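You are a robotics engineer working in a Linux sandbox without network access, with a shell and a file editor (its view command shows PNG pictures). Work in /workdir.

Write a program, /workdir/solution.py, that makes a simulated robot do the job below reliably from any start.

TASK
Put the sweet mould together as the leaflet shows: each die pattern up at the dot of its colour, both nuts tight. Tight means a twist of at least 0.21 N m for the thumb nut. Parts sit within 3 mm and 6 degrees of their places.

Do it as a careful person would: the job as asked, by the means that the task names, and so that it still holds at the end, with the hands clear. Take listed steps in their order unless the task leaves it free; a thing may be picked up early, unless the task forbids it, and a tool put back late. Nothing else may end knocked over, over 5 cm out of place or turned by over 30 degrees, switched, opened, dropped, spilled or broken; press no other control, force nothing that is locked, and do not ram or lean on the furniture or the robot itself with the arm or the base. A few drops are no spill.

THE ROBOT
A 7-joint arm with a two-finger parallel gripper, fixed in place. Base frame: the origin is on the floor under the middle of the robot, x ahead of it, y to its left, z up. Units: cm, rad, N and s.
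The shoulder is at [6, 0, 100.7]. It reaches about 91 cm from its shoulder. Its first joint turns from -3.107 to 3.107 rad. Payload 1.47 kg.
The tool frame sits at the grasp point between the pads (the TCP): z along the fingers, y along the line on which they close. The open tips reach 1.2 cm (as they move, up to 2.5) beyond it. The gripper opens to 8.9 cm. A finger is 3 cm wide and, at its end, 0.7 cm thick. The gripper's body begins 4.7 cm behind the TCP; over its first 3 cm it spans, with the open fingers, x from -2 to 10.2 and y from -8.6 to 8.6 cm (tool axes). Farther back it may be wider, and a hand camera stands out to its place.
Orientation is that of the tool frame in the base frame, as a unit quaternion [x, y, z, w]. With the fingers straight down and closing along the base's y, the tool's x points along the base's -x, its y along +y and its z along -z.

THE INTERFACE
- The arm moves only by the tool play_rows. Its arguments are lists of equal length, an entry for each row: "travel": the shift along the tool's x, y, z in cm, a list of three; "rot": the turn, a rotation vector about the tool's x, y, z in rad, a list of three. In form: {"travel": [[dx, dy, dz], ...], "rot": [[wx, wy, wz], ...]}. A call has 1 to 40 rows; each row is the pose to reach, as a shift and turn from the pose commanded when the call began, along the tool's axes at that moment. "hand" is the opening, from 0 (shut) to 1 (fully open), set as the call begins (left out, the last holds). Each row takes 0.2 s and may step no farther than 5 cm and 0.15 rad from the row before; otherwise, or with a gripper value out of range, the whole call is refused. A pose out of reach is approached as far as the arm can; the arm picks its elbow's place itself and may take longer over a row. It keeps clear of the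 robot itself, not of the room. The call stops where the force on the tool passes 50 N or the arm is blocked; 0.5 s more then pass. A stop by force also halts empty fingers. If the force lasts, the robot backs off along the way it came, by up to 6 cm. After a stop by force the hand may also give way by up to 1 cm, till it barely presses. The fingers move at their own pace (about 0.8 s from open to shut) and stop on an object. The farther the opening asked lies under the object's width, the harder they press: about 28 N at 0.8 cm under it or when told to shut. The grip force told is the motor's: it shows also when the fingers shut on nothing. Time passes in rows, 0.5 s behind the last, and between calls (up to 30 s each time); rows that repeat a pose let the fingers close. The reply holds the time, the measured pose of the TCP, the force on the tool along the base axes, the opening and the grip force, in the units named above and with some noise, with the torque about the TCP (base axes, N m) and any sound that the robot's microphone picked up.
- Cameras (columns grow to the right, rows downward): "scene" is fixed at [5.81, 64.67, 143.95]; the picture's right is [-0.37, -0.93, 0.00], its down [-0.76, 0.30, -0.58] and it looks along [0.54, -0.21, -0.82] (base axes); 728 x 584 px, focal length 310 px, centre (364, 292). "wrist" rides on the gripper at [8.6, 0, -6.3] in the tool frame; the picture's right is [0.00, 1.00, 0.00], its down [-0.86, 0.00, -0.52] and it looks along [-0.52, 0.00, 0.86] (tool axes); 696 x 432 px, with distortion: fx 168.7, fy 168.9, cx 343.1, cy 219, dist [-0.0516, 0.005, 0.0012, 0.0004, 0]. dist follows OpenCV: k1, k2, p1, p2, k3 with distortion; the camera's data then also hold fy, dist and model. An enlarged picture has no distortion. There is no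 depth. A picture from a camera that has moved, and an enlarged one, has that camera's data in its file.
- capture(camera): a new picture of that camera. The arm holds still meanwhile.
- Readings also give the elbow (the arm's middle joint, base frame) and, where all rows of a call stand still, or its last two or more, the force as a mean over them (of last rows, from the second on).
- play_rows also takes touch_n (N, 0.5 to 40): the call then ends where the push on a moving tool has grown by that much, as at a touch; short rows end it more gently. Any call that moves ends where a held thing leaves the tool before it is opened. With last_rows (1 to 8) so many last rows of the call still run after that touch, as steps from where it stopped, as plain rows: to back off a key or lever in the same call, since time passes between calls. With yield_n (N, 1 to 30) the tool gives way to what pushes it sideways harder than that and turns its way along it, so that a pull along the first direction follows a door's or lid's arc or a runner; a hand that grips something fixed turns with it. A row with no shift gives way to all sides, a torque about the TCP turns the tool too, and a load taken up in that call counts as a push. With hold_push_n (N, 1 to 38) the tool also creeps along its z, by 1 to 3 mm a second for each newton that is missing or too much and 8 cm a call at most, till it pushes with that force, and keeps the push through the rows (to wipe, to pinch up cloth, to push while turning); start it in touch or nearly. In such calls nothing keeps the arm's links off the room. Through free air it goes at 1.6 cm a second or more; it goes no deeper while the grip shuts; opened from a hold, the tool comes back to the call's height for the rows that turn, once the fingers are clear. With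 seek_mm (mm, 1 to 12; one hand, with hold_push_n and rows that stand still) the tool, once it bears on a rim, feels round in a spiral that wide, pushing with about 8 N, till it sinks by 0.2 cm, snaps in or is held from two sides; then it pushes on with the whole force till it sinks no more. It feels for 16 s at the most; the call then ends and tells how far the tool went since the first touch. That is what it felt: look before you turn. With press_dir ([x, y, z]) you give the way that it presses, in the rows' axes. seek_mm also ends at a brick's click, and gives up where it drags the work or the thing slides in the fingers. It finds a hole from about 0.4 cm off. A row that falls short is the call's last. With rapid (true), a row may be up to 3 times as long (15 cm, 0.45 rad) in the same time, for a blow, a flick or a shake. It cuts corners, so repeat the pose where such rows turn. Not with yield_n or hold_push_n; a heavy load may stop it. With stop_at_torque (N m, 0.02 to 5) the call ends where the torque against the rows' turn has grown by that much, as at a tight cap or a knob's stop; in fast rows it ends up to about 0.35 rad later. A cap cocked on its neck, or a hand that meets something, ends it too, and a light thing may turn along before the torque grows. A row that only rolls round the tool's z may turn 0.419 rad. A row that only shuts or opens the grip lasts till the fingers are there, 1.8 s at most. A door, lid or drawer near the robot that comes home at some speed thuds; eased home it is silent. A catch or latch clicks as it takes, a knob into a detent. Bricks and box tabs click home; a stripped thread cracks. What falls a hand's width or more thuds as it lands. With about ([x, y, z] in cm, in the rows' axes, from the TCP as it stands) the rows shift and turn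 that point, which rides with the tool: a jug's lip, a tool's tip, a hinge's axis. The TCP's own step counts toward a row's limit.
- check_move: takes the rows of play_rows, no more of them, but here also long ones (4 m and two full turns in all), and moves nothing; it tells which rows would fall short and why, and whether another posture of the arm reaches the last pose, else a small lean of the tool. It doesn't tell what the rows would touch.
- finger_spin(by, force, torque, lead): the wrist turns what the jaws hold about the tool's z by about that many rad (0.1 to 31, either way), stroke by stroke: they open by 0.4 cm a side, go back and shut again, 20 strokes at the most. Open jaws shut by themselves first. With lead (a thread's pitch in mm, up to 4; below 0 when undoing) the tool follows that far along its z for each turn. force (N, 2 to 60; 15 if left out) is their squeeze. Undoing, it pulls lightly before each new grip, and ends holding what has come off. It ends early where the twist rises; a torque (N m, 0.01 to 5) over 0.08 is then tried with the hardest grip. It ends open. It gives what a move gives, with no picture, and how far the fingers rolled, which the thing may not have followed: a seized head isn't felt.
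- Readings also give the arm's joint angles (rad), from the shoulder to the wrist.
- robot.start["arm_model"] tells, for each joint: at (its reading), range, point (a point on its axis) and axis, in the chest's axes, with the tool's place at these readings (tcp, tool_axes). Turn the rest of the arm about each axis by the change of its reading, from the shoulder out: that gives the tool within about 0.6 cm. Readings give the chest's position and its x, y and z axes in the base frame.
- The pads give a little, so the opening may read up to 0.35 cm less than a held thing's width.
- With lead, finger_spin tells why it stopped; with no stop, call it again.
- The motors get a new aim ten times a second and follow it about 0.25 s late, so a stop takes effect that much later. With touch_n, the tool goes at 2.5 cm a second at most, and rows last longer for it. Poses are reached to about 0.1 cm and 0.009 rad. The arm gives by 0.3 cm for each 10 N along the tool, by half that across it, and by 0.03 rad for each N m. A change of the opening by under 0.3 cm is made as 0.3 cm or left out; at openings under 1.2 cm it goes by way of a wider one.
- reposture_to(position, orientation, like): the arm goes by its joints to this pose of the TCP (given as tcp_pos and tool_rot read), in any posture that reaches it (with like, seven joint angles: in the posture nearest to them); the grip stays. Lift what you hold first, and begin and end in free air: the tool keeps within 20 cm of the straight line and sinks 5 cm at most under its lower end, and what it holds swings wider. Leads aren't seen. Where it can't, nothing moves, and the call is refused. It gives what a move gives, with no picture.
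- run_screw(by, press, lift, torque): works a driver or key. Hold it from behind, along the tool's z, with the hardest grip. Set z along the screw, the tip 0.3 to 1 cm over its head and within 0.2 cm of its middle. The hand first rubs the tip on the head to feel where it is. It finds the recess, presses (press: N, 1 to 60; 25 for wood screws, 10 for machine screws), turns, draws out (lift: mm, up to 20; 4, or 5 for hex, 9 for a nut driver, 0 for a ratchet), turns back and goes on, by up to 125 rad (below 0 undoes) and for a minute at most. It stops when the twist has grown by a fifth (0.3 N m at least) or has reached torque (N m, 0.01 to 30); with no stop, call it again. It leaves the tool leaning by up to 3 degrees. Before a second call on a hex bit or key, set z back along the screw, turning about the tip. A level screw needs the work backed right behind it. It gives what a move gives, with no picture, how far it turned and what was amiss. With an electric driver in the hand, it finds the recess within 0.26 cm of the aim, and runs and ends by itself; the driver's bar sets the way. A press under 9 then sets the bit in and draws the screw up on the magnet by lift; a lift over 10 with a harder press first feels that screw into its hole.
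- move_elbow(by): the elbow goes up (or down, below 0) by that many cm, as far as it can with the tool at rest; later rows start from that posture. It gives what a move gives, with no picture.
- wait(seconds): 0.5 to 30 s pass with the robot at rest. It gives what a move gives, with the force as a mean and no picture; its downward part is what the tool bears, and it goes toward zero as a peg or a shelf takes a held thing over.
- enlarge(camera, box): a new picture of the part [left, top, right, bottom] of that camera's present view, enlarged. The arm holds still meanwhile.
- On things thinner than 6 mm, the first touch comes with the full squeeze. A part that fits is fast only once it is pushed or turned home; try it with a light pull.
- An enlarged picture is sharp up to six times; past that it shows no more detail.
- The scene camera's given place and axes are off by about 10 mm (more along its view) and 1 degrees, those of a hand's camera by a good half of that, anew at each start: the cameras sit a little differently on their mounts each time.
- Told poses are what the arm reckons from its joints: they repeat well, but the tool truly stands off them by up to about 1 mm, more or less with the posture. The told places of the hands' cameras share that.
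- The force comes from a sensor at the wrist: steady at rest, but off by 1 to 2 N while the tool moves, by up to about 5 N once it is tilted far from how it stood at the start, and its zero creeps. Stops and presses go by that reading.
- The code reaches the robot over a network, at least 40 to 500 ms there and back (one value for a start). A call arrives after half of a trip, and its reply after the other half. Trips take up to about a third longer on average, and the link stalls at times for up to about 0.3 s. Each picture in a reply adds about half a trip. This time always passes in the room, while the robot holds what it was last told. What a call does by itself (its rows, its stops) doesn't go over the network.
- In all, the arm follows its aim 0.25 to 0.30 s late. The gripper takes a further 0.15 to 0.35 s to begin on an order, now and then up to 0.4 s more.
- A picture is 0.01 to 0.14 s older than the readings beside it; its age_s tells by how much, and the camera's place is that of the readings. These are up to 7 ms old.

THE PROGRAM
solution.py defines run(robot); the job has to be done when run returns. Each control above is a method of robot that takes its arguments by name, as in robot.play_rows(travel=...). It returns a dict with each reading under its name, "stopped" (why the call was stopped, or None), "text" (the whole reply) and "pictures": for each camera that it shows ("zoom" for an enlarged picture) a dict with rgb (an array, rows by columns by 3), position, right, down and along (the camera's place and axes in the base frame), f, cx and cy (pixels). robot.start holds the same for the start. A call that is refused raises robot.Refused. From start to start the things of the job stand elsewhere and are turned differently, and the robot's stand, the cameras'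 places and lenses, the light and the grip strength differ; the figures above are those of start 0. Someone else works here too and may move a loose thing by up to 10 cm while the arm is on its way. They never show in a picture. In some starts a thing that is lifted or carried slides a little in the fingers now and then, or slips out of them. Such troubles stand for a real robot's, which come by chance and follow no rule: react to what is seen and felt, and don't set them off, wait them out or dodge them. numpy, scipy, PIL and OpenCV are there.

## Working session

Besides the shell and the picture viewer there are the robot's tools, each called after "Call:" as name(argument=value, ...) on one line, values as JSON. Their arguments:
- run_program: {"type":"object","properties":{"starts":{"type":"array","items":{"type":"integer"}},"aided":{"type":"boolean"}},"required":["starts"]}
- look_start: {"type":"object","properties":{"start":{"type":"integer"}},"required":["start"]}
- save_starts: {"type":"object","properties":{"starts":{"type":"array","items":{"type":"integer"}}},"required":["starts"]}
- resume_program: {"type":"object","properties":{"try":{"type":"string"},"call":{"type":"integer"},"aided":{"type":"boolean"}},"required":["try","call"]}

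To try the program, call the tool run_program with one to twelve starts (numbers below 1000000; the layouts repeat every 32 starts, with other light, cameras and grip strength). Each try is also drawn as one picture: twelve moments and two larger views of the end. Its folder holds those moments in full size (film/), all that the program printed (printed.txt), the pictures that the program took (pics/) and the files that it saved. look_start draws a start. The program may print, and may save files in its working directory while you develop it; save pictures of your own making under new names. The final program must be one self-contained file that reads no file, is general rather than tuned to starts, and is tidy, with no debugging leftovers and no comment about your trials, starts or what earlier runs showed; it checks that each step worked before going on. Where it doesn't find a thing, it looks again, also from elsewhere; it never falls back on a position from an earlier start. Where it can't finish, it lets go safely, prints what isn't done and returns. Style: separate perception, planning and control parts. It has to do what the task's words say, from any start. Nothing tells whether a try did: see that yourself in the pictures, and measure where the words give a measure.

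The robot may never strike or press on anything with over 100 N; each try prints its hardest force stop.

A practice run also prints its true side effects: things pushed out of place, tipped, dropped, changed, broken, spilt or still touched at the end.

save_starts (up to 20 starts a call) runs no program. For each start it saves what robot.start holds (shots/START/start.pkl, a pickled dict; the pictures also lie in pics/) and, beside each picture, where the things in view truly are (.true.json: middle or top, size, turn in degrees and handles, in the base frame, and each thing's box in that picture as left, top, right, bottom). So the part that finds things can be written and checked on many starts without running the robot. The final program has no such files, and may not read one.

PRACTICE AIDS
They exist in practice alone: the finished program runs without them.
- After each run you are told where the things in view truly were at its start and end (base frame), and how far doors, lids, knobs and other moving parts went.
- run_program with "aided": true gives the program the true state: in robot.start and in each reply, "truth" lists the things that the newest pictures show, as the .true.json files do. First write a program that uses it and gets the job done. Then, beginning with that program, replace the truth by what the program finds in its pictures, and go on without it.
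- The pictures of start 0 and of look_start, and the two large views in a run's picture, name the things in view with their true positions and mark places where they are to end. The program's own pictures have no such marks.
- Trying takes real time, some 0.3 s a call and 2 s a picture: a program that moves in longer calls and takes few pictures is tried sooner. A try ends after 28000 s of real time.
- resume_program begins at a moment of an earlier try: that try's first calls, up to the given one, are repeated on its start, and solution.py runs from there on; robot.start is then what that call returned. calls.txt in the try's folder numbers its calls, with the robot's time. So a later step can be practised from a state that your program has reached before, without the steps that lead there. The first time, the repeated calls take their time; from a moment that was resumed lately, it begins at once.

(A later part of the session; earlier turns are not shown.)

Call:
run_program(starts=[1,130,131,132,134,135,138,139,140,142,143,110], aided=true)

```text
start 1: the program ran to its end; ended at 996 s after 558 calls; force stops 0; side effects: none; picture: runs/032_start1/film.png
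truly, at the start (base frame, cm): pink die middle [3.6, 56.7, 75.4], turned 26.0 degrees; green die middle [17.8, 47.9, 75.4], turned 139.0 degrees; yellow die middle [19.1, 56.8, 75.4], turned -150.0 degrees; mould plate middle [29.9, 31.6, 75.5], turned -49.0 degrees; wooden pusher middle [43.0, 49.0, 76.8], turned 16.0 degrees; wooden pusher middle [60.2, 27.7, 76.8], turned 120.0 degrees; wooden pusher middle [49.8, 11.8, 76.8], turned 123.0 degrees; thumb nut middle [41.5, 19.5, 74.9], turned -1.0 degrees; thumb nut middle [55.0, 30.8, 74.9], turned 52.0 degrees; mould leaflet middle [57.9, 59.8, 87.3], turned -45.0 degrees
truly, at the end (base frame, cm): mould plate middle [38.7, 40.7, 78.3], turned -45.0 degrees; wooden pusher middle [34.9, 44.7, 81.1], turned 16.0 degrees; wooden pusher middle [38.7, 40.8, 81.1], turned 135.0 degrees; wooden pusher middle [42.6, 36.9, 81.1], turned 172.0 degrees; thumb nut middle [46.1, 33.4, 80.7], turned 0.0 degrees; thumb nut middle [31.3, 48.2, 80.7], turned 40.0 degrees; mould leaflet middle [57.9, 59.8, 87.3], turned -45.0 degrees
fitting pusher 3: it isn't where it was
Done: the mould is put together.

start 130: the program ran to its end; ended at 1171 s after 691 calls; force stops 0; side effects: none; picture: runs/032_start130/film.png
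truly, at the start (base frame, cm): pink die middle [52.0, 52.1, 75.4], turned 113.0 degrees; green die middle [50.2, 44.6, 75.4], turned -114.0 degrees; yellow die middle [63.1, 40.6, 75.4], turned -18.0 degrees; mould plate middle [46.9, 23.0, 75.5], turned -101.0 degrees; wooden pusher middle [60.2, -10.2, 76.8], turned 25.0 degrees; wooden pusher middle [60.2, 0.5, 76.8], turned -58.0 degrees; wooden pusher middle [46.6, 4.8, 76.8], turned -31.0 degrees; thumb nut middle [51.7, -6.7, 74.9], turned -15.0 degrees; thumb nut middle [52.0, -11.9, 74.9], turned 90.0 degrees
truly, at the end (base frame, cm): mould plate middle [61.2, 21.6, 78.3], turned -90.0 degrees; wooden pusher middle [61.2, 16.1, 81.1], turned 54.0 degrees; wooden pusher middle [61.2, 27.1, 81.1], turned -28.0 degrees; wooden pusher middle [61.2, 21.6, 81.1], turned -16.0 degrees; thumb nut middle [61.2, 32.0, 80.7], turned 17.0 degrees; thumb nut middle [61.2, 11.0, 80.7], turned 120.0 degrees; mould leaflet middle [83.9, 13.4, 87.3], turned -75.0 degrees
fitting the yellow die: the arm was stopped: stopped in row 10: the held thing left the tool; the commanded pose is now the measured one
putting on thumb nut 1: the arm was stopped: stopped in row 6: the held thing left the tool; the commanded pose is now the measured one
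Done: the mould is put together.

start 131: the program ran to its end; ended at 947 s after 578 calls; force stops 0; side effects: none; picture: runs/032_start131/film.png
truly, at the start (base frame, cm): pink die middle [4.3, 61.2, 75.4], turned 90.0 degrees; green die middle [10.2, 57.4, 75.4], turned -159.0 degrees; yellow die middle [20.7, 73.9, 75.4], turned -4.0 degrees; mould plate middle [16.2, 41.2, 75.5], turned -43.0 degrees; wooden pusher middle [35.2, 58.9, 76.8], turned 28.0 degrees; wooden pusher middle [46.6, 45.5, 76.8], turned 118.0 degrees; wooden pusher middle [45.5, 28.6, 76.8], turned -130.0 degrees; thumb nut middle [30.8, 30.1, 74.9], turned 42.0 degrees; thumb nut middle [33.7, 24.4, 74.9], turned 161.0 degrees
truly, at the end (base frame, cm): mould plate middle [28.0, 51.4, 78.3], turned -45.0 degrees; wooden pusher middle [24.1, 55.4, 81.1], turned 28.0 degrees; wooden pusher middle [28.1, 51.5, 81.1], turned 133.0 degrees; wooden pusher middle [32.0, 47.6, 81.1], turned -100.0 degrees; thumb nut middle [20.6, 58.8, 80.7], turned 57.0 degrees; thumb nut middle [35.5, 44.0, 80.7], turned 160.0 degrees
fitting the pink die: it isn't where it was
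Done: the mould is put together.

start 132: the program ran to its end; ended at 1027 s after 554 calls; force stops 0; side effects: none; picture: runs/032_start132/film.png
truly, at the start (base frame, cm): pink die middle [-1.7, 67.1, 75.4], turned -95.0 degrees; green die middle [7.5, 63.7, 75.4], turned 73.0 degrees; yellow die middle [17.6, 78.7, 75.4], turned -160.0 degrees; mould plate middle [18.2, 48.9, 75.5], turned 124.0 degrees; wooden pusher middle [55.5, 31.1, 76.8], turned -172.0 degrees; wooden pusher middle [30.8, 34.0, 76.8], turned -173.0 degrees; wooden pusher middle [55.6, 41.8, 76.8], turned 158.0 degrees; thumb nut middle [41.3, 37.0, 74.9], turned -16.0 degrees; thumb nut middle [47.1, 23.9, 74.9], turned -76.0 degrees
truly, at the end (base frame, cm): mould plate middle [31.7, 55.0, 78.3], turned 135.0 degrees; wooden pusher middle [35.5, 51.1, 81.1], turned -142.0 degrees; wooden pusher middle [27.7, 58.9, 81.1], turned -158.0 degrees; wooden pusher middle [31.6, 55.0, 81.1], turned -173.0 degrees; thumb nut middle [24.2, 62.4, 80.7], turned -2.0 degrees; thumb nut middle [39.0, 47.5, 80.7], turned -60.0 degrees
Done: the mould is put together.

start 134: the program ran to its end; ended at 986 s after 519 calls; force stops 0; side effects: none; picture: runs/032_start134/film.png
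truly, at the start (base frame, cm): pink die middle [36.6, 40.3, 75.4], turned 139.0 degrees; green die middle [41.9, 14.9, 75.4], turned -99.0 degrees; yellow die middle [47.4, 30.7, 75.4], turned 104.0 degrees; mould plate middle [62.1, 14.6, 75.5], turned 91.0 degrees; wooden pusher middle [57.7, -19.3, 76.8], turned 117.0 degrees; wooden pusher middle [49.7, -8.5, 76.8], turned 63.0 degrees; wooden pusher middle [39.9, -15.7, 76.8], turned -108.0 degrees; thumb nut middle [38.3, -6.2, 74.9], turned -111.0 degrees; thumb nut middle [40.0, -28.9, 74.9], turned 55.0 degrees
truly, at the end (base frame, cm): mould plate middle [51.2, 11.6, 78.3], turned 90.0 degrees; wooden pusher middle [51.3, 6.0, 81.1], turned 147.0 degrees; wooden pusher middle [51.2, 17.0, 81.1], turned 93.0 degrees; wooden pusher middle [51.3, 11.5, 81.1], turned -64.0 degrees; thumb nut middle [51.2, 22.0, 80.7], turned -95.0 degrees; thumb nut middle [51.2, 1.0, 80.7], turned 83.0 degrees; mould leaflet middle [79.4, 9.0, 87.3], turned -92.0 degrees
Done: the mould is put together.

start 135: the program ran to its end; ended at 793 s after 485 calls; force stops 0; side effects: none; picture: runs/032_start135/film.png
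truly, at the start (base frame, cm): pink die middle [12.2, 44.9, 75.4], turned -89.0 degrees; green die middle [26.2, 54.3, 75.4], turned 60.0 degrees; yellow die middle [29.3, 62.7, 75.4], turned -66.0 degrees; mould plate middle [27.9, 30.5, 75.5], turned -41.0 degrees; wooden pusher middle [44.0, 19.6, 76.8], turned 29.0 degrees; wooden pusher middle [73.8, 17.8, 76.8], turned 83.0 degrees; wooden pusher middle [59.8, 23.1, 76.8], turned 78.0 degrees; thumb nut middle [48.9, 11.6, 74.9], turned -114.0 degrees; thumb nut middle [52.6, 19.0, 74.9], turned 60.0 degrees; mould leaflet middle [65.2, 50.8, 87.3], turned -41.0 degrees
truly, at the end (base frame, cm): pink die middle [38.3, 41.1, 77.0], turned -119.0 degrees; green die middle [42.2, 37.3, 77.0], turned 51.0 degrees; yellow die middle [46.1, 33.4, 77.0], turned -96.0 degrees; mould plate middle [42.2, 37.3, 78.3], turned -45.0 degrees; wooden pusher middle [44.0, 19.6, 76.8], turned 29.0 degrees; wooden pusher middle [73.8, 17.8, 76.8], turned 83.0 degrees; wooden pusher middle [59.8, 23.1, 76.8], turned 78.0 degrees; thumb nut middle [48.9, 11.6, 74.9], turned -114.0 degrees; thumb nut middle [52.6, 19.0, 74.9], turned 60.0 degrees
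fitting the plate: the arm didn't get where it was sent
fitting the plate: it can't be found
fitting the plate: it can't be found
fitting the plate: it can't be found
fitting the plate: it can't be found
fitting the plate: it can't be found
fitting the plate: it can't be found
fitting the plate: it can't be found
fitting the plate: it can't be found
fitting the plate: it can't be found
fitting the plate: it can't be found
fitting the plate: it can't be found
Not done: fitting the plate, and the steps after it.

start 138: the program ran to its end; ended at 946 s after 581 calls; force stops 0; side effects: none; picture: runs/032_start138/film.png
truly, at the start (base frame, cm): pink die middle [12.0, 65.9, 75.4], turned 109.0 degrees; green die middle [13.4, 56.5, 75.4], turned 158.0 degrees; yellow die middle [24.2, 64.6, 75.4], turned -88.0 degrees; mould plate middle [29.2, 32.6, 75.5], turned -47.0 degrees; wooden pusher middle [50.6, 25.9, 76.8], turned 177.0 degrees; wooden pusher middle [51.9, 41.3, 76.8], turned 92.0 degrees; wooden pusher middle [59.4, 14.7, 76.8], turned -42.0 degrees; thumb nut middle [40.9, 16.0, 74.9], turned 5.0 degrees; thumb nut middle [57.0, 6.3, 74.9], turned 17.0 degrees
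truly, at the end (base frame, cm): mould plate middle [35.1, 44.4, 78.3], turned -45.0 degrees; wooden pusher middle [35.1, 44.3, 81.1], turned -153.0 degrees; wooden pusher middle [31.3, 48.3, 81.1], turned 108.0 degrees; wooden pusher middle [39.0, 40.4, 81.1], turned -12.0 degrees; thumb nut middle [27.7, 51.8, 80.7], turned 35.0 degrees; thumb nut middle [42.6, 36.9, 80.7], turned 32.0 degrees
fitting the pink die: the arm was stopped: stopped in row 10: the held thing left the tool; the commanded pose is now the measured one
Done: the mould is put together.

start 139: the program ran to its end; ended at 996 s after 578 calls; force stops 0; side effects: none; picture: runs/032_start139/film.png
truly, at the start (base frame, cm): pink die middle [6.6, 72.3, 75.4], turned -58.0 degrees; green die middle [18.9, 65.9, 75.4], turned 46.0 degrees; yellow die middle [30.3, 56.7, 75.4], turned 40.0 degrees; mould plate middle [17.7, 38.6, 75.5], turned -66.0 degrees; wooden pusher middle [30.7, 23.4, 76.8], turned 90.0 degrees; wooden pusher middle [44.8, 12.3, 76.8], turned 62.0 degrees; wooden pusher middle [47.1, 35.5, 76.8], turned -86.0 degrees; thumb nut middle [39.6, 24.4, 74.9], turned 131.0 degrees; thumb nut middle [49.9, 22.4, 74.9], turned -167.0 degrees; mould leaflet middle [46.6, 62.9, 87.3], turned -50.0 degrees
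truly, at the end (base frame, cm): mould plate middle [31.6, 40.9, 78.3], turned -45.0 degrees; wooden pusher middle [31.6, 40.8, 81.1], turned 105.0 degrees; wooden pusher middle [35.5, 36.9, 81.1], turned 91.0 degrees; wooden pusher middle [27.7, 44.7, 81.1], turned -70.0 degrees; thumb nut middle [24.2, 48.2, 80.7], turned 151.0 degrees; thumb nut middle [39.0, 33.4, 80.7], turned -168.0 degrees; mould leaflet middle [46.6, 62.9, 87.3], turned -50.0 degrees
fitting the green die: it isn't where it was
Done: the mould is put together.

start 140: the program ran to its end; ended at 952 s after 565 calls; force stops 0; side effects: none; picture: runs/032_start140/film.png
truly, at the start (base frame, cm): pink die middle [47.8, 54.6, 75.4], turned 158.0 degrees; green die middle [60.2, 46.9, 75.4], turned 136.0 degrees; yellow die middle [61.9, 36.8, 75.4], turned -32.0 degrees; mould plate middle [48.2, 12.3, 75.5], turned 104.0 degrees; wooden pusher middle [65.2, -17.8, 76.8], turned 69.0 degrees; wooden pusher middle [49.1, -10.5, 76.8], turned -34.0 degrees; wooden pusher middle [72.7, 18.3, 76.8], turned -148.0 degrees; thumb nut middle [59.3, -3.0, 74.9], turned -33.0 degrees; thumb nut middle [56.5, -15.5, 74.9], turned 114.0 degrees
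truly, at the end (base frame, cm): mould plate middle [61.2, 16.5, 78.3], turned 90.0 degrees; wooden pusher middle [61.2, 11.1, 81.1], turned 100.0 degrees; wooden pusher middle [61.3, 16.5, 81.1], turned -4.0 degrees; wooden pusher middle [61.3, 22.0, 81.1], turned -147.0 degrees; thumb nut middle [61.2, 27.0, 80.7], turned -18.0 degrees; thumb nut middle [61.2, 6.0, 80.7], turned 112.0 degrees
Done: the mould is put together.

start 142: the program ran to its end; ended at 1883 s after 1032 calls; force stops 0; side effects: none; picture: runs/032_start142/film.png
truly, at the start (base frame, cm): pink die middle [2.6, 63.7, 75.4], turned -52.0 degrees; green die middle [-5.7, 64.1, 75.4], turned -124.0 degrees; yellow die middle [4.9, 69.9, 75.4], turned -19.0 degrees; mould plate middle [19.5, 42.8, 75.5], turned -37.0 degrees; wooden pusher middle [48.1, 55.4, 76.8], turned -132.0 degrees; wooden pusher middle [41.0, 22.5, 76.8], turned 108.0 degrees; wooden pusher middle [50.1, 39.7, 76.8], turned 63.0 degrees; thumb nut middle [38.5, 32.6, 74.9], turned 166.0 degrees; thumb nut middle [46.6, 18.5, 74.9], turned 173.0 degrees; mould leaflet middle [29.2, 74.8, 87.3], turned -49.0 degrees
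truly, at the end (base frame, cm): yellow die middle [28.4, 51.0, 77.0], turned -49.0 degrees; mould plate middle [24.5, 55.0, 78.3], turned -45.0 degrees; wooden pusher middle [42.7, 54.7, 75.6], turned -178.0 degrees; wooden pusher middle [24.5, 55.0, 81.1], turned 139.0 degrees; wooden pusher middle [20.6, 58.9, 81.1], turned 92.0 degrees; thumb nut middle [17.1, 62.4, 80.7], turned 180.0 degrees; thumb nut middle [32.0, 47.5, 80.7], turned 172.0 degrees
fitting pusher 3: the arm was stopped: stopped in row 7: the held thing left the tool; the commanded pose is now the measured one
fitting pusher 3: there is no free way for the hand
fitting pusher 3: there is no free way for the hand
fitting pusher 3: there is no free way for the hand
fitting pusher 3: there is no free way for the hand
fitting pusher 3: there is no free way for the hand
fitting pusher 3: there is no free way for the hand
fitting pusher 3: there is no free way for the hand
fitting pusher 3: there is no free way for the hand
fitting pusher 3: there is no free way for the hand
fitting pusher 3: there is no free way for the hand
fitting pusher 3: there is no free way for the hand
Not done: fitting pusher 3, and the steps after it.

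start 143: the program ran to its end; ended at 933 s after 595 calls; force stops 0; side effects: none; picture: runs/032_start143/film.png
truly, at the start (base frame, cm): pink die middle [3.0, 48.5, 75.4], turned -133.0 degrees; green die middle [13.9, 45.2, 75.4], turned -55.0 degrees; yellow die middle [21.7, 53.3, 75.4], turned 108.0 degrees; mould plate middle [32.0, 25.4, 75.5], turned 141.0 degrees; wooden pusher middle [53.5, 2.5, 76.8], turned 133.0 degrees; wooden pusher middle [66.1, 19.0, 76.8], turned -128.0 degrees; wooden pusher middle [65.1, 26.3, 76.8], turned -39.0 degrees; thumb nut middle [47.4, 14.4, 74.9], turned 30.0 degrees; thumb nut middle [57.7, 17.5, 74.9], turned 31.0 degrees; bamboo posy middle [71.2, -10.1, 79.1], turned 10.0 degrees
truly, at the end (base frame, cm): mould plate middle [35.1, 37.3, 78.3], turned 135.0 degrees; wooden pusher middle [39.0, 33.4, 81.1], turned 179.0 degrees; wooden pusher middle [35.2, 37.3, 81.1], turned -98.0 degrees; wooden pusher middle [31.2, 41.1, 81.1], turned -9.0 degrees; thumb nut middle [27.7, 44.7, 80.7], turned 61.0 degrees; thumb nut middle [42.6, 29.8, 80.7], turned 43.0 degrees; mould leaflet middle [48.1, 51.9, 87.3], turned -34.0 degrees
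Done: the mould is put together.

start 110: the program ran to its end; ended at 1026 s after 553 calls; force stops 0; side effects: none; picture: runs/032_start110/film.png
truly, at the start (base frame, cm): pink die middle [2.6, 63.7, 75.4], turned -52.0 degrees; green die middle [-5.7, 64.1, 75.4], turned -124.0 degrees; yellow die middle [4.9, 69.9, 75.4], turned -19.0 degrees; mould plate middle [19.5, 42.8, 75.5], turned -37.0 degrees; wooden pusher middle [48.1, 55.4, 76.8], turned -132.0 degrees; wooden pusher middle [41.0, 22.5, 76.8], turned 108.0 degrees; wooden pusher middle [50.1, 39.7, 76.8], turned 63.0 degrees; thumb nut middle [38.5, 32.6, 74.9], turned 166.0 degrees; thumb nut middle [46.6, 18.5, 74.9], turned 173.0 degrees; bamboo posy middle [60.6, 7.6, 79.1], turned 10.0 degrees
truly, at the end (base frame, cm): mould plate middle [24.6, 55.0, 78.3], turned -45.0 degrees; wooden pusher middle [28.4, 51.1, 81.1], turned -32.0 degrees; wooden pusher middle [24.6, 55.0, 81.1], turned 139.0 degrees; wooden pusher middle [20.7, 58.9, 81.1], turned 92.0 degrees; thumb nut middle [17.1, 62.4, 80.7], turned -180.0 degrees; thumb nut middle [32.0, 47.5, 80.7], turned 174.0 degrees; mould leaflet middle [29.0, 75.2, 87.3], turned -49.0 degrees
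fitting pusher 3: the fingers met something on their way down
Done: the mould is put together.
```

```bash
cd /workdir; ls runs | tail -3; grep -n "MISHAP" runs/032_start135/log.txt | head -2; grep -n "SHORT" -B14 -A8 runs/032_start135/log.txt | cut -c1-210; awk '$1>255 && $1<300' runs/032_start135/joints.txt | cut -c1-150 | tail -22
```

```text
032_start140
032_start142
032_start143
154:install MISHAP the arm didn't get where it was sent
172:install MISHAP it can't be found
139-  pick cpu 0.7 [0.043 0.012 2.774]
140-route t 248.6 plate[27.912 30.386 75.432]
141-  route cpu 1.5 n 12 top 8.7 bow 0.7
142-set_down t 257.0
143-line_up t 257.0
144-  see d029_inhand.jpg OK 0.74 [42.324 37.141 84.198] lean 0.006 truth-err [ 0.02 -0.06 -0.  ] tilt 0
145-  inhand change [ 0.012  0.014 -0.029] [-0.002 -0.001  0.   ]
146-  settle 0.04
147-  see d030_inhand.jpg OK 0.76 [42.257 37.193 83.239] lean 0.007 truth-err [ 0.06 -0.11 -0.06] tilt 0
148-  inhand change [ 0.001 -0.001 -0.002] [-0.001  0.     0.   ]
149-  line_up cpu 0.9 (array([0.056, 0.025, 2.743]), array([-0.061, -0.005,  5.007]))
150-  play ['play', 'feel_down'] t 268.2 [42.249 37.205 79.872] F [0.3, 0.1, -0.8] Tz 0.03 w 5.4 g 28.0 q7 1.712 stopped in row 36: the force on the tool changed by as much as was ask []
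151-  play ['play', 'feel_round'] t 285.6 [42.139 37.315 79.592] F [5.1, -5.6, 7.8] Tz 0.24 w 5.4 g 27.9 q7 1.763  []
152-  play ['play', 'set_opening'] t 287.9 [42.129 37.305 79.592] F [0.1, 0.1, -0.1] Tz 0.01 w 6.83 g 0.1 q7 1.765  []
153:  SHORT [41.469 37.565 82.532] [42.139 37.315 83.092] [0.569, 0.356, 0.271, 2.028, -0.182, 0.78, 1.754] ['chest position: [-0.0, 0.02, 100.7]', 'chest axes: [[1.0, 0.0, 0.0], [0.0, 1.0, 0.0], [0.0, 0.0, 1.0
154-install MISHAP the arm didn't get where it was sent
155-let_go t 289.7
156-install t 289.7 plate[42.307 37.195 78.232]
157-route t 289.7
158-  route cpu 0.1 None
159-survey t 296.0
160-route t 296.0
161-  route cpu 0.0 None
 257.0 carry_over/transport       az  0.80 r 52.0 z  85.4 tw -1.58 lean 0.00 | q1-az -0.30 q2  0.32 q3  0.32 q4  2.00 q5 -0.13 q6  0.85 q7  1.68 elbow
 259.4 settle/settle              az  0.80 r 52.0 z  84.5 tw -1.58 lean 0.00 | q1-az -0.30 q2  0.33 q3  0.32 q4  2.00 q5 -0.14 q6  0.83 q7  1.68 elbow
 268.2 feel_down/set_down         az  0.80 r 51.9 z  79.9 tw -1.58 lean 0.00 | q1-az -0.28 q2  0.42 q3  0.29 q4  2.03 q5 -0.18 q6  0.72 q7  1.71 elbow
 285.6 feel_round/set_down        az  0.80 r 51.9 z  79.6 tw -1.60 lean 0.04 | q1-az -0.23 q2  0.42 q3  0.25 q4  2.03 q5 -0.22 q6  0.71 q7  1.76 elbow
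 287.9 set_opening/set_down       az  0.80 r 51.9 z  79.6 tw -1.59 lean 0.04 | q1-az -0.23 q2  0.42 q3  0.25 q4  2.03 q5 -0.22 q6  0.71 q7  1.76 elbow
 289.7 rise/seat                  az  0.81 r 51.7 z  82.5 tw -1.61 lean 0.03 | q1-az -0.25 q2  0.36 q3  0.27 q4  2.03 q5 -0.18 q6  0.78 q7  1.75 elbow
 291.4 go_over/look_down          az  0.82 r 51.6 z  84.7 tw -1.61 lean 0.03 | q1-az -0.25 q2  0.32 q3  0.28 q4  2.01 q5 -0.16 q6  0.83 q7  1.74 elbow
 296.0 go_over/look_down          az  0.80 r 36.0 z 103.9 tw  0.00 lean 0.54 | q1-az  0.08 q2 -0.84 q3 -0.07 q4  2.72 q5 -0.08 q6  0.72 q7  0.06 elbow
```

```bash
cd /workdir; echo 110; grep -n "met something" -B14 -A22 runs/032_start110/log.txt | cut -c1-200 | head -48; grep "measure_base cpu" runs/032_start110/log.txt runs/032_start142/log.txt | cut -c1-420; echo 142; grep -n "left the tool" -B8 -A34 runs/032_start142/log.txt | grep -v "route t\|route cpu.*None" | cut -c1-200 | head -48
```

```text
110
437-  inhand change [ 0.     0.004 -0.009] [-0. -0. -0.]
438-  line_up cpu 0.4 (array([-1.29 , -0.04 ,  5.709]), array([ 0.007, -0.085,  0.434]))
439-  play ['play', 'feel_down'] t 931.6 [45.355 52.683 79.889] F [0.7, 0.3, 0.2] Tz 0.04 w 2.41 g 28.0 q7 -0.305 stopped in row 8: the force on the tool changed by as much as was aske []
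440-  play ['play', 'set_opening'] t 933.1 [45.355 52.673 79.879] F [0.8, 0.2, -0.4] Tz 0.03 w 3.83 g 0.0 q7 -0.305  []
441-route t 933.1
442-  route cpu 0.1 None
443-transfer t 940.0 pusher[45.526 53.064 76.76 ]
444-  transfer cpu 0.4 w 2.4 open 3.1 twists -0.41 1.20 reach 6.2
445-pick t 940.0 pusher[45.526 53.064 76.76 ]
446-route t 940.0
447-  route cpu 0.1 None
448-  see d063_finds_pusher.jpg OK 0.75 [45.546 53.096 76.76 ] lean 0.000 truth-err [-0.05  0.2  -0.04] tilt 0
449-  settle 0.04
450-  play ['play', 'feel_down'] t 953.7 [45.556 53.071 85.614] F [0.6, 0.5, -0.7] Tz 0.01 w 3.08 g 0.0 q7 0.384 stopped in row 19: the force on the tool changed by as much as was ask []
451:pick MISHAP the fingers met something on their way down
452:install MISHAP the fingers met something on their way down
453-let_go t 953.7
454-install t 953.7 pusher[28.365 51.234 81.16 ]
455-route t 953.7
456-  route cpu 0.1 None
457-survey t 960.0
458-route t 960.0
459-  route cpu 0.0 None
460-route t 964.5
461-  route cpu 0.1 None
462-  survey cpu 2.5 pusher[45.6 53.1]:0.79
463-  changes d064_changes [45.8 70.1] [39.1 60.4] [30.9 71. ] [34.6 63.6] [27.5 72.3]
464-transfer t 970.7 pusher[45.575 53.064 76.76 ]
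465-  transfer cpu 0.4 w 2.4 open 3.1 twists -0.41 1.20 reach 6.2
466-pick t 970.7 pusher[45.575 53.064 76.76 ]
467-route t 970.7
468-  route cpu 0.1 None
469-  see d065_finds_pusher.jpg OK 0.76 [45.55  53.102 76.76 ] lean 0.000 truth-err [-0.05  0.2  -0.04] tilt 0
470-  settle 0.06
471-  play ['play', 'feel_down'] t 985.5 [45.511 53.051 82.651] F [0.6, 0.3, -0.4] Tz 0.0 w 3.08 g 0.0 q7 0.382  []
472-  see d066_finds_pusher.jpg OK 0.81 [45.541 53.058 76.76 ] lean 0.000 truth-err [-0.06  0.16 -0.04] tilt 0
473-  settle 0.06 0.05
474-  play ['play', 'feel_down'] t 991.4 [45.551 53.001 79.951] F [0.6, 0.3, -0.5] Tz 0.0 w 3.08 g 0.1 q7 0.38  []
runs/032_start110/log.txt:  measure_base cpu 3.9 (('pink', 'green', 'yellow'), array([24.478, 55.126, 74.01 ]), np.float64(-0.7860218397613874), array([-0.31 , -0.084,  0.62 ]), array([-0.019,  0.002,  0.002]), array([ 8.621,  0.007, -6.329]), (array([21.916, 69.911, 74.01 ]), 0.8922511198847486))
runs/032_start142/log.txt:  measure_base cpu 4.0 (('pink', 'green', 'yellow'), array([24.51 , 55.065, 73.985]), np.float64(-0.785712346700076), array([-0.451, -0.179,  0.345]), array([0.004, 0.004, 0.001]), array([ 8.622, -0.013, -6.309]), (array([22.049, 68.714, 73.985]), 0.9002915348941898))
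142
420-  see d059_finds_pusher.jpg OK 0.77 [48.038 55.518 76.735] lean 0.000 truth-err [-0.06  0.12 -0.07] tilt 0
421-  settle 0.04
422-  play ['play', 'feel_down'] t 871.4 [47.757 54.417 79.858] F [0.1, -0.8, -1.1] Tz -0.02 w 3.79 g 0.1 q7 -0.712  []
423-  play ['play', 'set_opening'] t 872.9 [47.767 54.407 79.868] F [0.0, -0.5, -1.3] Tz -0.02 w 2.4 g 25.0 q7 -0.712  []
424-  see d060_finds_pusher.jpg OK 0.83 [48.06  55.503 76.735] lean 0.000 truth-err [-0.04  0.1  -0.07] tilt 0
425-  pick cpu 0.4 [-0.572 -0.034  5.954]
427-  route cpu 2.3 n 22 top 15.0 bow 3.6
428:  play ['play', 'follow'] t 884.7 [47.418 52.215 89.396] F [-0.2, -0.4, -1.1] Tz -0.04 w 0.0 g 20.5 q7 -1.932 stopped in row 7: the held thing left the tool; the commanded pose is  ['heard: thud']
429:install MISHAP the arm was stopped: stopped in row 7: the held thing left the tool; the commanded pose is now the measured one
430-let_go t 884.7
431-install t 884.7 pusher[28.398 51.175 81.135]
434-survey t 890.3
445-  survey cpu 6.1 
446-  changes d061_changes [48.2 55.8] [43.2 54.4] [-10.6  85.1] [-17.1  64. ] [-14.9  80.6]
453-  identify d062_identify cpu 17.4 guess [28.398 51.175 81.135] 0.00 lean 0 -> NO -0.01 truth-err [ 3.9  -3.83  0.03] tilt 0
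454-   stray [44.16  57.61  75.685] 0.34
456-route MISHAP there is no free way for the hand
457-install MISHAP there is no free way for the hand
458-let_go t 934.0
459-install t 934.0 pusher[28.398 51.175 81.135]
462-survey t 970.2
```

```bash
cd /workdir && wc -l src/*.py && cat build.sh && cat tmp/ed.py && cat src/a_geometry.py
```

```text
  286 src/a_geometry.py
  495 src/b_perception.py
  315 src/c_planning.py
  147 src/d_control.py
  456 src/e_job.py
  139 src/z_dev.py
   19 src/z_drop.py
   31 src/z_plate.py
 1888 total
#!/bin/bash
cd /workdir
cat src/a_geometry.py src/b_perception.py src/c_planning.py src/d_control.py src/e_job.py > solution.py
for f in "$@"; do cat src/$f.py >> solution.py; done
python3 -m py_compile solution.py && wc -l solution.py
def sub(f,*pairs):
    s=open(f).read()
    for a,b in zip(pairs[::2],pairs[1::2]):
        assert s.count(a)==1,(f,a,s.count(a))
        s=s.replace(a,b)
    open(f,'w').write(s)
def cut(f,a,b,new):
    s=open(f).read(); assert s.count(a)==1,(f,a,s.count(a)); i=s.index(a); j=s.index(b,i) if b else len(s)
    open(f,'w').write(s[:i]+new+s[j:])
G,P,L,C,J,D=['src/'+x+'.py' for x in 'a_geometry b_perception c_planning d_control e_job z_dev'.split()]
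"""Puts the sugar sweet mould together: dies, plate, thumb nuts, pushers.

Lengths are in cm and angles in rad. The file has five parts: geometry (poses
and the shapes of the kit and the hand), perception (fitting those shapes to
pictures), planning (grasps and paths), control (the arm) and the job itself.
"""
import itertools
from contextlib import suppress

import cv2
import numpy as np
from scipy.ndimage import maximum_filter1d
from scipy.spatial import ConvexHull
from scipy.spatial.transform import Rotation

# =============================================================================
# Geometry
# =============================================================================

UP = np.array([0.0, 0.0, 1.0])


def turn(rotvec):
    return Rotation.from_rotvec(rotvec).as_matrix()


def unit(v):
    return v / np.linalg.norm(v, axis=-1, keepdims=True)


def wrap(angle, period=2 * np.pi):
    return (angle + period / 2) % period - period / 2


def heading(v):
    return np.arctan2(v[1], v[0])


def leaning(lean, towards):
    """The rotation that leans the z axis towards a heading."""
    return turn(towards * UP) @ turn((0, lean, 0))


class Pose:
    """A frame: its origin p and its axes, the columns of R."""

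    def __init__(self, p, R=np.eye(3)):
        self.p, self.R = np.array(p, float), np.array(R, float)

    def __mul__(self, other):
        return Pose(self.apply(other.p), self.R @ other.R)

    def apply(self, points):
        return np.asarray(points) @ self.R.T + self.p

    def undo(self, points):
        return (points - self.p) @ self.R

    def inverse(self):
        return Pose(-self.R.T @ self.p, self.R.T)

    def moved(self, shift, rotvec=(0, 0, 0)):
        """Shifted, and turned about its own origin, along the outer axes."""
        return Pose(self.p + shift, turn(rotvec) @ self.R)

    @property
    def yaw(self):
        return heading(self.R[:, 0])

    @property
    def lean(self):
        return np.arccos(np.clip(self.R[2, 2], -1, 1))


ORIGIN = Pose((0, 0, 0))


# An edge is an array of samples, each a point followed by the tangent there.

def circle(x, z, radius, y=0.0):
    angles = np.linspace(0, 2 * np.pi, int(14 + 14 * radius), endpoint=False)
    cos, sin, zero = np.cos(angles), np.sin(angles), 0 * angles
    return np.column_stack([x + radius * cos, y + radius * sin, z + zero, -sin, cos, zero])


def segment(start, end, spacing=0.5):
    start, end = np.array(start, float), np.array(end, float)
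    count = max(3, int(np.linalg.norm(end - start) / spacing))
    points = start + np.outer((np.arange(count) + 0.5) / count, end - start)
    return np.hstack([points, np.tile(unit(end - start), (count, 1))])


def rectangle(half_x, half_y, z):
    corners = [(-half_x, -half_y, z), (half_x, -half_y, z), (half_x, half_y, z), (-half_x, half_y, z)]
    return np.vstack([segment(a, b) for a, b in zip(corners, corners[1:] + corners[:1])])


def flanks(x, radius, low, high, eye):
    """The two outline edges of an upright cylinder, as seen from eye."""
    offset = eye[:2] - (x, 0)
    half = np.arccos(min(1.0, radius / max(np.linalg.norm(offset), 1e-6)))
    feet = [(x + radius * np.cos(a), radius * np.sin(a)) for a in heading(offset) + np.array([half, -half])]
    return np.vstack([segment((*foot, low), (*foot, high), 0.3) for foot in feet])


class Turned:
    """A round part, standing on its origin; profile and rims are (radius, z) pairs."""

    def __init__(self, profile, rims, bore=0.0):
        self.radii, self.heights = np.array(profile, float).T
        self.heights = self.heights + 1e-6 * np.arange(len(profile))
        self.rims, self.bore = rims, bore
        self.radius, self.height = self.radii.max(), profile[-1][1]
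        self.boxes = np.array([((-x, -y, 0), (x, y, self.height))
                               for x, y in self.radius * np.array([(1, 0.45), (0.78, 0.78), (0.45, 1)])])
        levels = np.linspace(0, self.height, int(self.height / 0.4) + 2)
        self.skin = np.vstack([circle(0, z, self.radius_at(z))[:, :3] for z in levels]
                              + [circle(0, self.height, self.radii[-1] / 2)[:, :3]])

    def radius_at(self, z):
        return np.interp(z, self.heights, self.radii, left=0, right=0)

    def spans(self, points):
        """Which points lie within the outer shape; contains leaves the holes out."""
        return np.hypot(points[..., 0], points[..., 1]) < self.radius_at(points[..., 2]) - 0.01

    def contains(self, points):
        return self.spans(points) & (np.hypot(points[..., 0], points[..., 1]) >= self.bore)

    def edges(self, eye):
        walls = [flanks(0, self.radii[k], self.heights[k], self.heights[k + 1], eye)
                 for k in range(len(self.radii) - 1) if self.radii[k] == self.radii[k + 1]]
        return np.vstack([circle(0, z, radius) for radius, z in self.rims] + walls)


class Block:
    """A board lying on its origin, with holes (x, radius, chamfer, depth), studs and dots."""

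    def __init__(self, half_x, half_y, height, holes, studs=(), dots=()):
        self.half_x, self.half_y, self.height = half_x, half_y, height
        self.holes, self.studs = holes, studs
        self.radius = np.hypot(half_x, half_y)
        self.boxes = np.array([((-half_x, -half_y, 0), (half_x, half_y, height))])
        self.top_edges = np.vstack(
            [rectangle(half_x, half_y, height)]
            + [circle(x, height, radius + chamfer) for x, radius, chamfer, _ in holes]
            + [circle(x, height - chamfer, radius) for x, radius, chamfer, _ in holes]
            + [circle(x, height, DOT_RADIUS, DOT_Y) for x in dots]
            + [circle(x, height + STUD_HEIGHT, STUD_RADIUS - 0.1) for x in studs])
        face = np.array([(x, y, height) for x in np.linspace(-half_x, half_x, 36)
                         for y in np.linspace(-half_y, half_y, 9)])
        self.skin = np.vstack(
            [face[self.contains(face * (0.99, 0.99, 0.8))]]
            + [rectangle(half_x, half_y, z)[:, :3] for z in (0, height / 2, height)]
            + [circle(x, height + z, STUD_RADIUS)[::3, :3] for x in studs for z in np.linspace(0, STUD_HEIGHT, 8)])

    def spans(self, points):
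        return ((points > self.boxes[0, 0]) & (points < self.boxes[0, 1])).all(-1)

    def contains(self, points):
        x, y, z = np.moveaxis(points, -1, 0)
        inside = self.spans(points)
        for middle, radius, chamfer, depth in self.holes:
            mouth = np.maximum(z - self.height + chamfer, 0)
            inside &= (np.hypot(x - middle, y) > radius + mouth + 0.01) | (z < self.height - depth)
        for middle in self.studs:
            inside |= (np.hypot(x - middle, y) < STUD_RADIUS - 0.01) & (z > 0) & (z < self.height + STUD_HEIGHT)
        return inside

    def edges(self, eye):
        top = self.height + STUD_HEIGHT
        return np.vstack([self.top_edges] + [flanks(x, STUD_RADIUS, top - 2.5, top - 0.1, eye) for x in self.studs])


class Sheet:
    """A card that stands on its lower edge, the x axis, and leans back towards +y."""

    def __init__(self, half_x, length, lean):
        self.half_x, self.length = half_x, length
        self.slope = np.array([0, np.sin(lean), np.cos(lean)])
        self.radius, self.height = np.hypot(half_x, length), length * np.cos(lean)
        self.skin = np.array([(x, 0, 0) + s * self.slope for x in np.linspace(-half_x, half_x, 36)
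                              for s in np.linspace(0, length, 26)])

    def contains(self, points):
        x, y, z = np.moveaxis(points, -1, 0)
        behind = y - z * self.slope[1] / self.slope[2]
        return (abs(x) < self.half_x) & (z > 0) & (z < self.height) & (behind > 0.05) & (y < 20)

    spans = contains

    def edges(self, eye):
        left, right = np.array([-self.half_x, 0, 0]), np.array([self.half_x, 0, 0])
        sides = [segment(end, end + 16 * self.slope, 1.0) for end in (left, right)]
        return np.vstack([segment(left, right, 1.0)] + sides)


POCKETS, POCKET_DEPTH = (-5.5, 0.0, 5.5), 1.2
STUDS, STUD_RADIUS, STUD_HEIGHT = (-10.5, 10.5), 0.4, 4.6
DOT_Y, DOT_RADIUS = -3.69, 0.65
HOLE_RADIUS = 1.86

BASE = Block(12.5, 4.6, 2.8, [(x, 1.82, 0.15, POCKET_DEPTH) for x in POCKETS], STUDS, POCKETS)
PLATE = Block(12.5, 2.7, 3.0, [(x, HOLE_RADIUS, 0.2, 3.1) for x in POCKETS] + [(x, 0.45, 0.2, 3.1) for x in STUDS])
DIE = Turned([(1.68, 0), (1.8, 0.12), (1.8, 2.68), (1.68, 2.8)], [(1.8, 0.12), (1.8, 2.68), (1.68, 2.8)])
NUT = Turned([(0.9, 0), (0.9, 0.6), (1.42, 0.6), (1.48, 0.7), (1.48, 1.7), (1.42, 1.8)],
             [(0.9, 0), (0.52, 0), (1.46, 0.6), (1.425, 1.8), (0.43, 1.8)], 0.44)
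PUSHER = Turned([(1.65, 0), (1.8, 0.12), (1.8, 1.7), (0.7, 1.8), (0.7, 3.3), (1.2, 3.8), (1.2, 5.2), (0.9, 5.5)],
                [(1.67, 0), (1.8, 0.12), (1.8, 1.7), (1.2, 3.8), (1.2, 5.2), (0.9, 5.5)])
LEAFLET = Sheet(21.0, 29.7, 0.47)


class Thing:
    """A shape at a pose. Dies also have a colour; score tells how well a picture showed it."""

    def __init__(self, shape, pose, colour=None):
        self.shape, self.pose, self.colour, self.score = shape, pose, colour, 0.0

    def at(self, pose):
        return Thing(self.shape, pose, self.colour)

    def about(self, middle, rotation):
        """The same thing with its middle there, and turned so."""
        return self.at(Pose(middle - self.shape.height / 2 * rotation[:, 2], rotation))

    def lowered_to(self, z):
        return self.at(self.pose.moved((z - self.skin[:, 2].min()) * UP))

    @property
    def kind(self):
        return self.shape, self.colour

    @property
    def middle(self):
        return self.pose.apply(self.shape.height / 2 * UP)

    @property
    def skin(self):
        return self.pose.apply(self.shape.skin)

    def contains(self, points):
        return self.shape.contains(self.pose.undo(points))


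FULL_OPENING = 8.88
FINGER_HALF_WIDTH, FINGER_THICKNESS = 1.5, 0.72
PAD_MIDDLE = 0.9                # from the tip


def tip_reach(opening):
    """How far the finger tips stand beyond the TCP; they swing on links."""
    return np.sqrt(5.5 ** 2 - (opening / 2 - 0.9) ** 2) - 2.97


def finger_boxes(opening):
    """Both fingers, from tip to knuckle, as (low, high) corners in the tool frame."""
    inner, tip = opening / 2, tip_reach(opening)
    right = [((-FINGER_HALF_WIDTH, inner, tip - 1.7), (FINGER_HALF_WIDTH, inner + FINGER_THICKNESS, tip)),
             ((-FINGER_HALF_WIDTH, inner, tip - 5.0), (FINGER_HALF_WIDTH, inner + 1.3, tip - 1.7)),
             ((-1.8, inner, tip - 6.5), (1.8, inner + 2.6, tip - 4.6)),
             ((-1.8, inner, -8.0), (1.8, inner + 4.2, tip - 6.0))]
    return np.array(right + [((x0, -y1, z0), (x1, -y0, z1)) for (x0, y0, z0), (x1, y1, z1) in right])


BODY_BOXES = np.array([((-2.5, -5.5, -8.0), (2.5, 5.5, -4.7)),      # palm
                       ((-4.5, -6.0, -16.0), (4.5, 6.0, -7.7)),     # housing
                       ((2.0, -2.2, -11.0), (10.5, 2.2, -4.7)),     # camera and its bracket
                       ((-8.0, -2.2, -12.0), (-2.0, 2.2, -7.7)),    # box at the back
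                       ((-7.0, -7.0, -32.0), (7.0, 7.0, -16.0))])   # wrist


def box_corners(boxes):
    picks = np.array(list(itertools.product((0, 1), repeat=3)))
    return boxes[:, picks, np.arange(3)]


def hand_boxes(opening):
    return np.vstack([finger_boxes(opening), BODY_BOXES])


def last_exits(points, directions, boxes):
    """For lines through the points: how far along each leaves the last of the boxes; -inf if it meets none."""
    directions = np.where(abs(directions) < 1e-6, 1e-6, directions)[..., None, :]
    low, high = ((boxes[:, side] - points[:, None]) / directions for side in (0, 1))
    enters, leaves = np.minimum(low, high).max(2), np.maximum(low, high).min(2)
    return np.where(enters < leaves, leaves, -np.inf).max(1)
```

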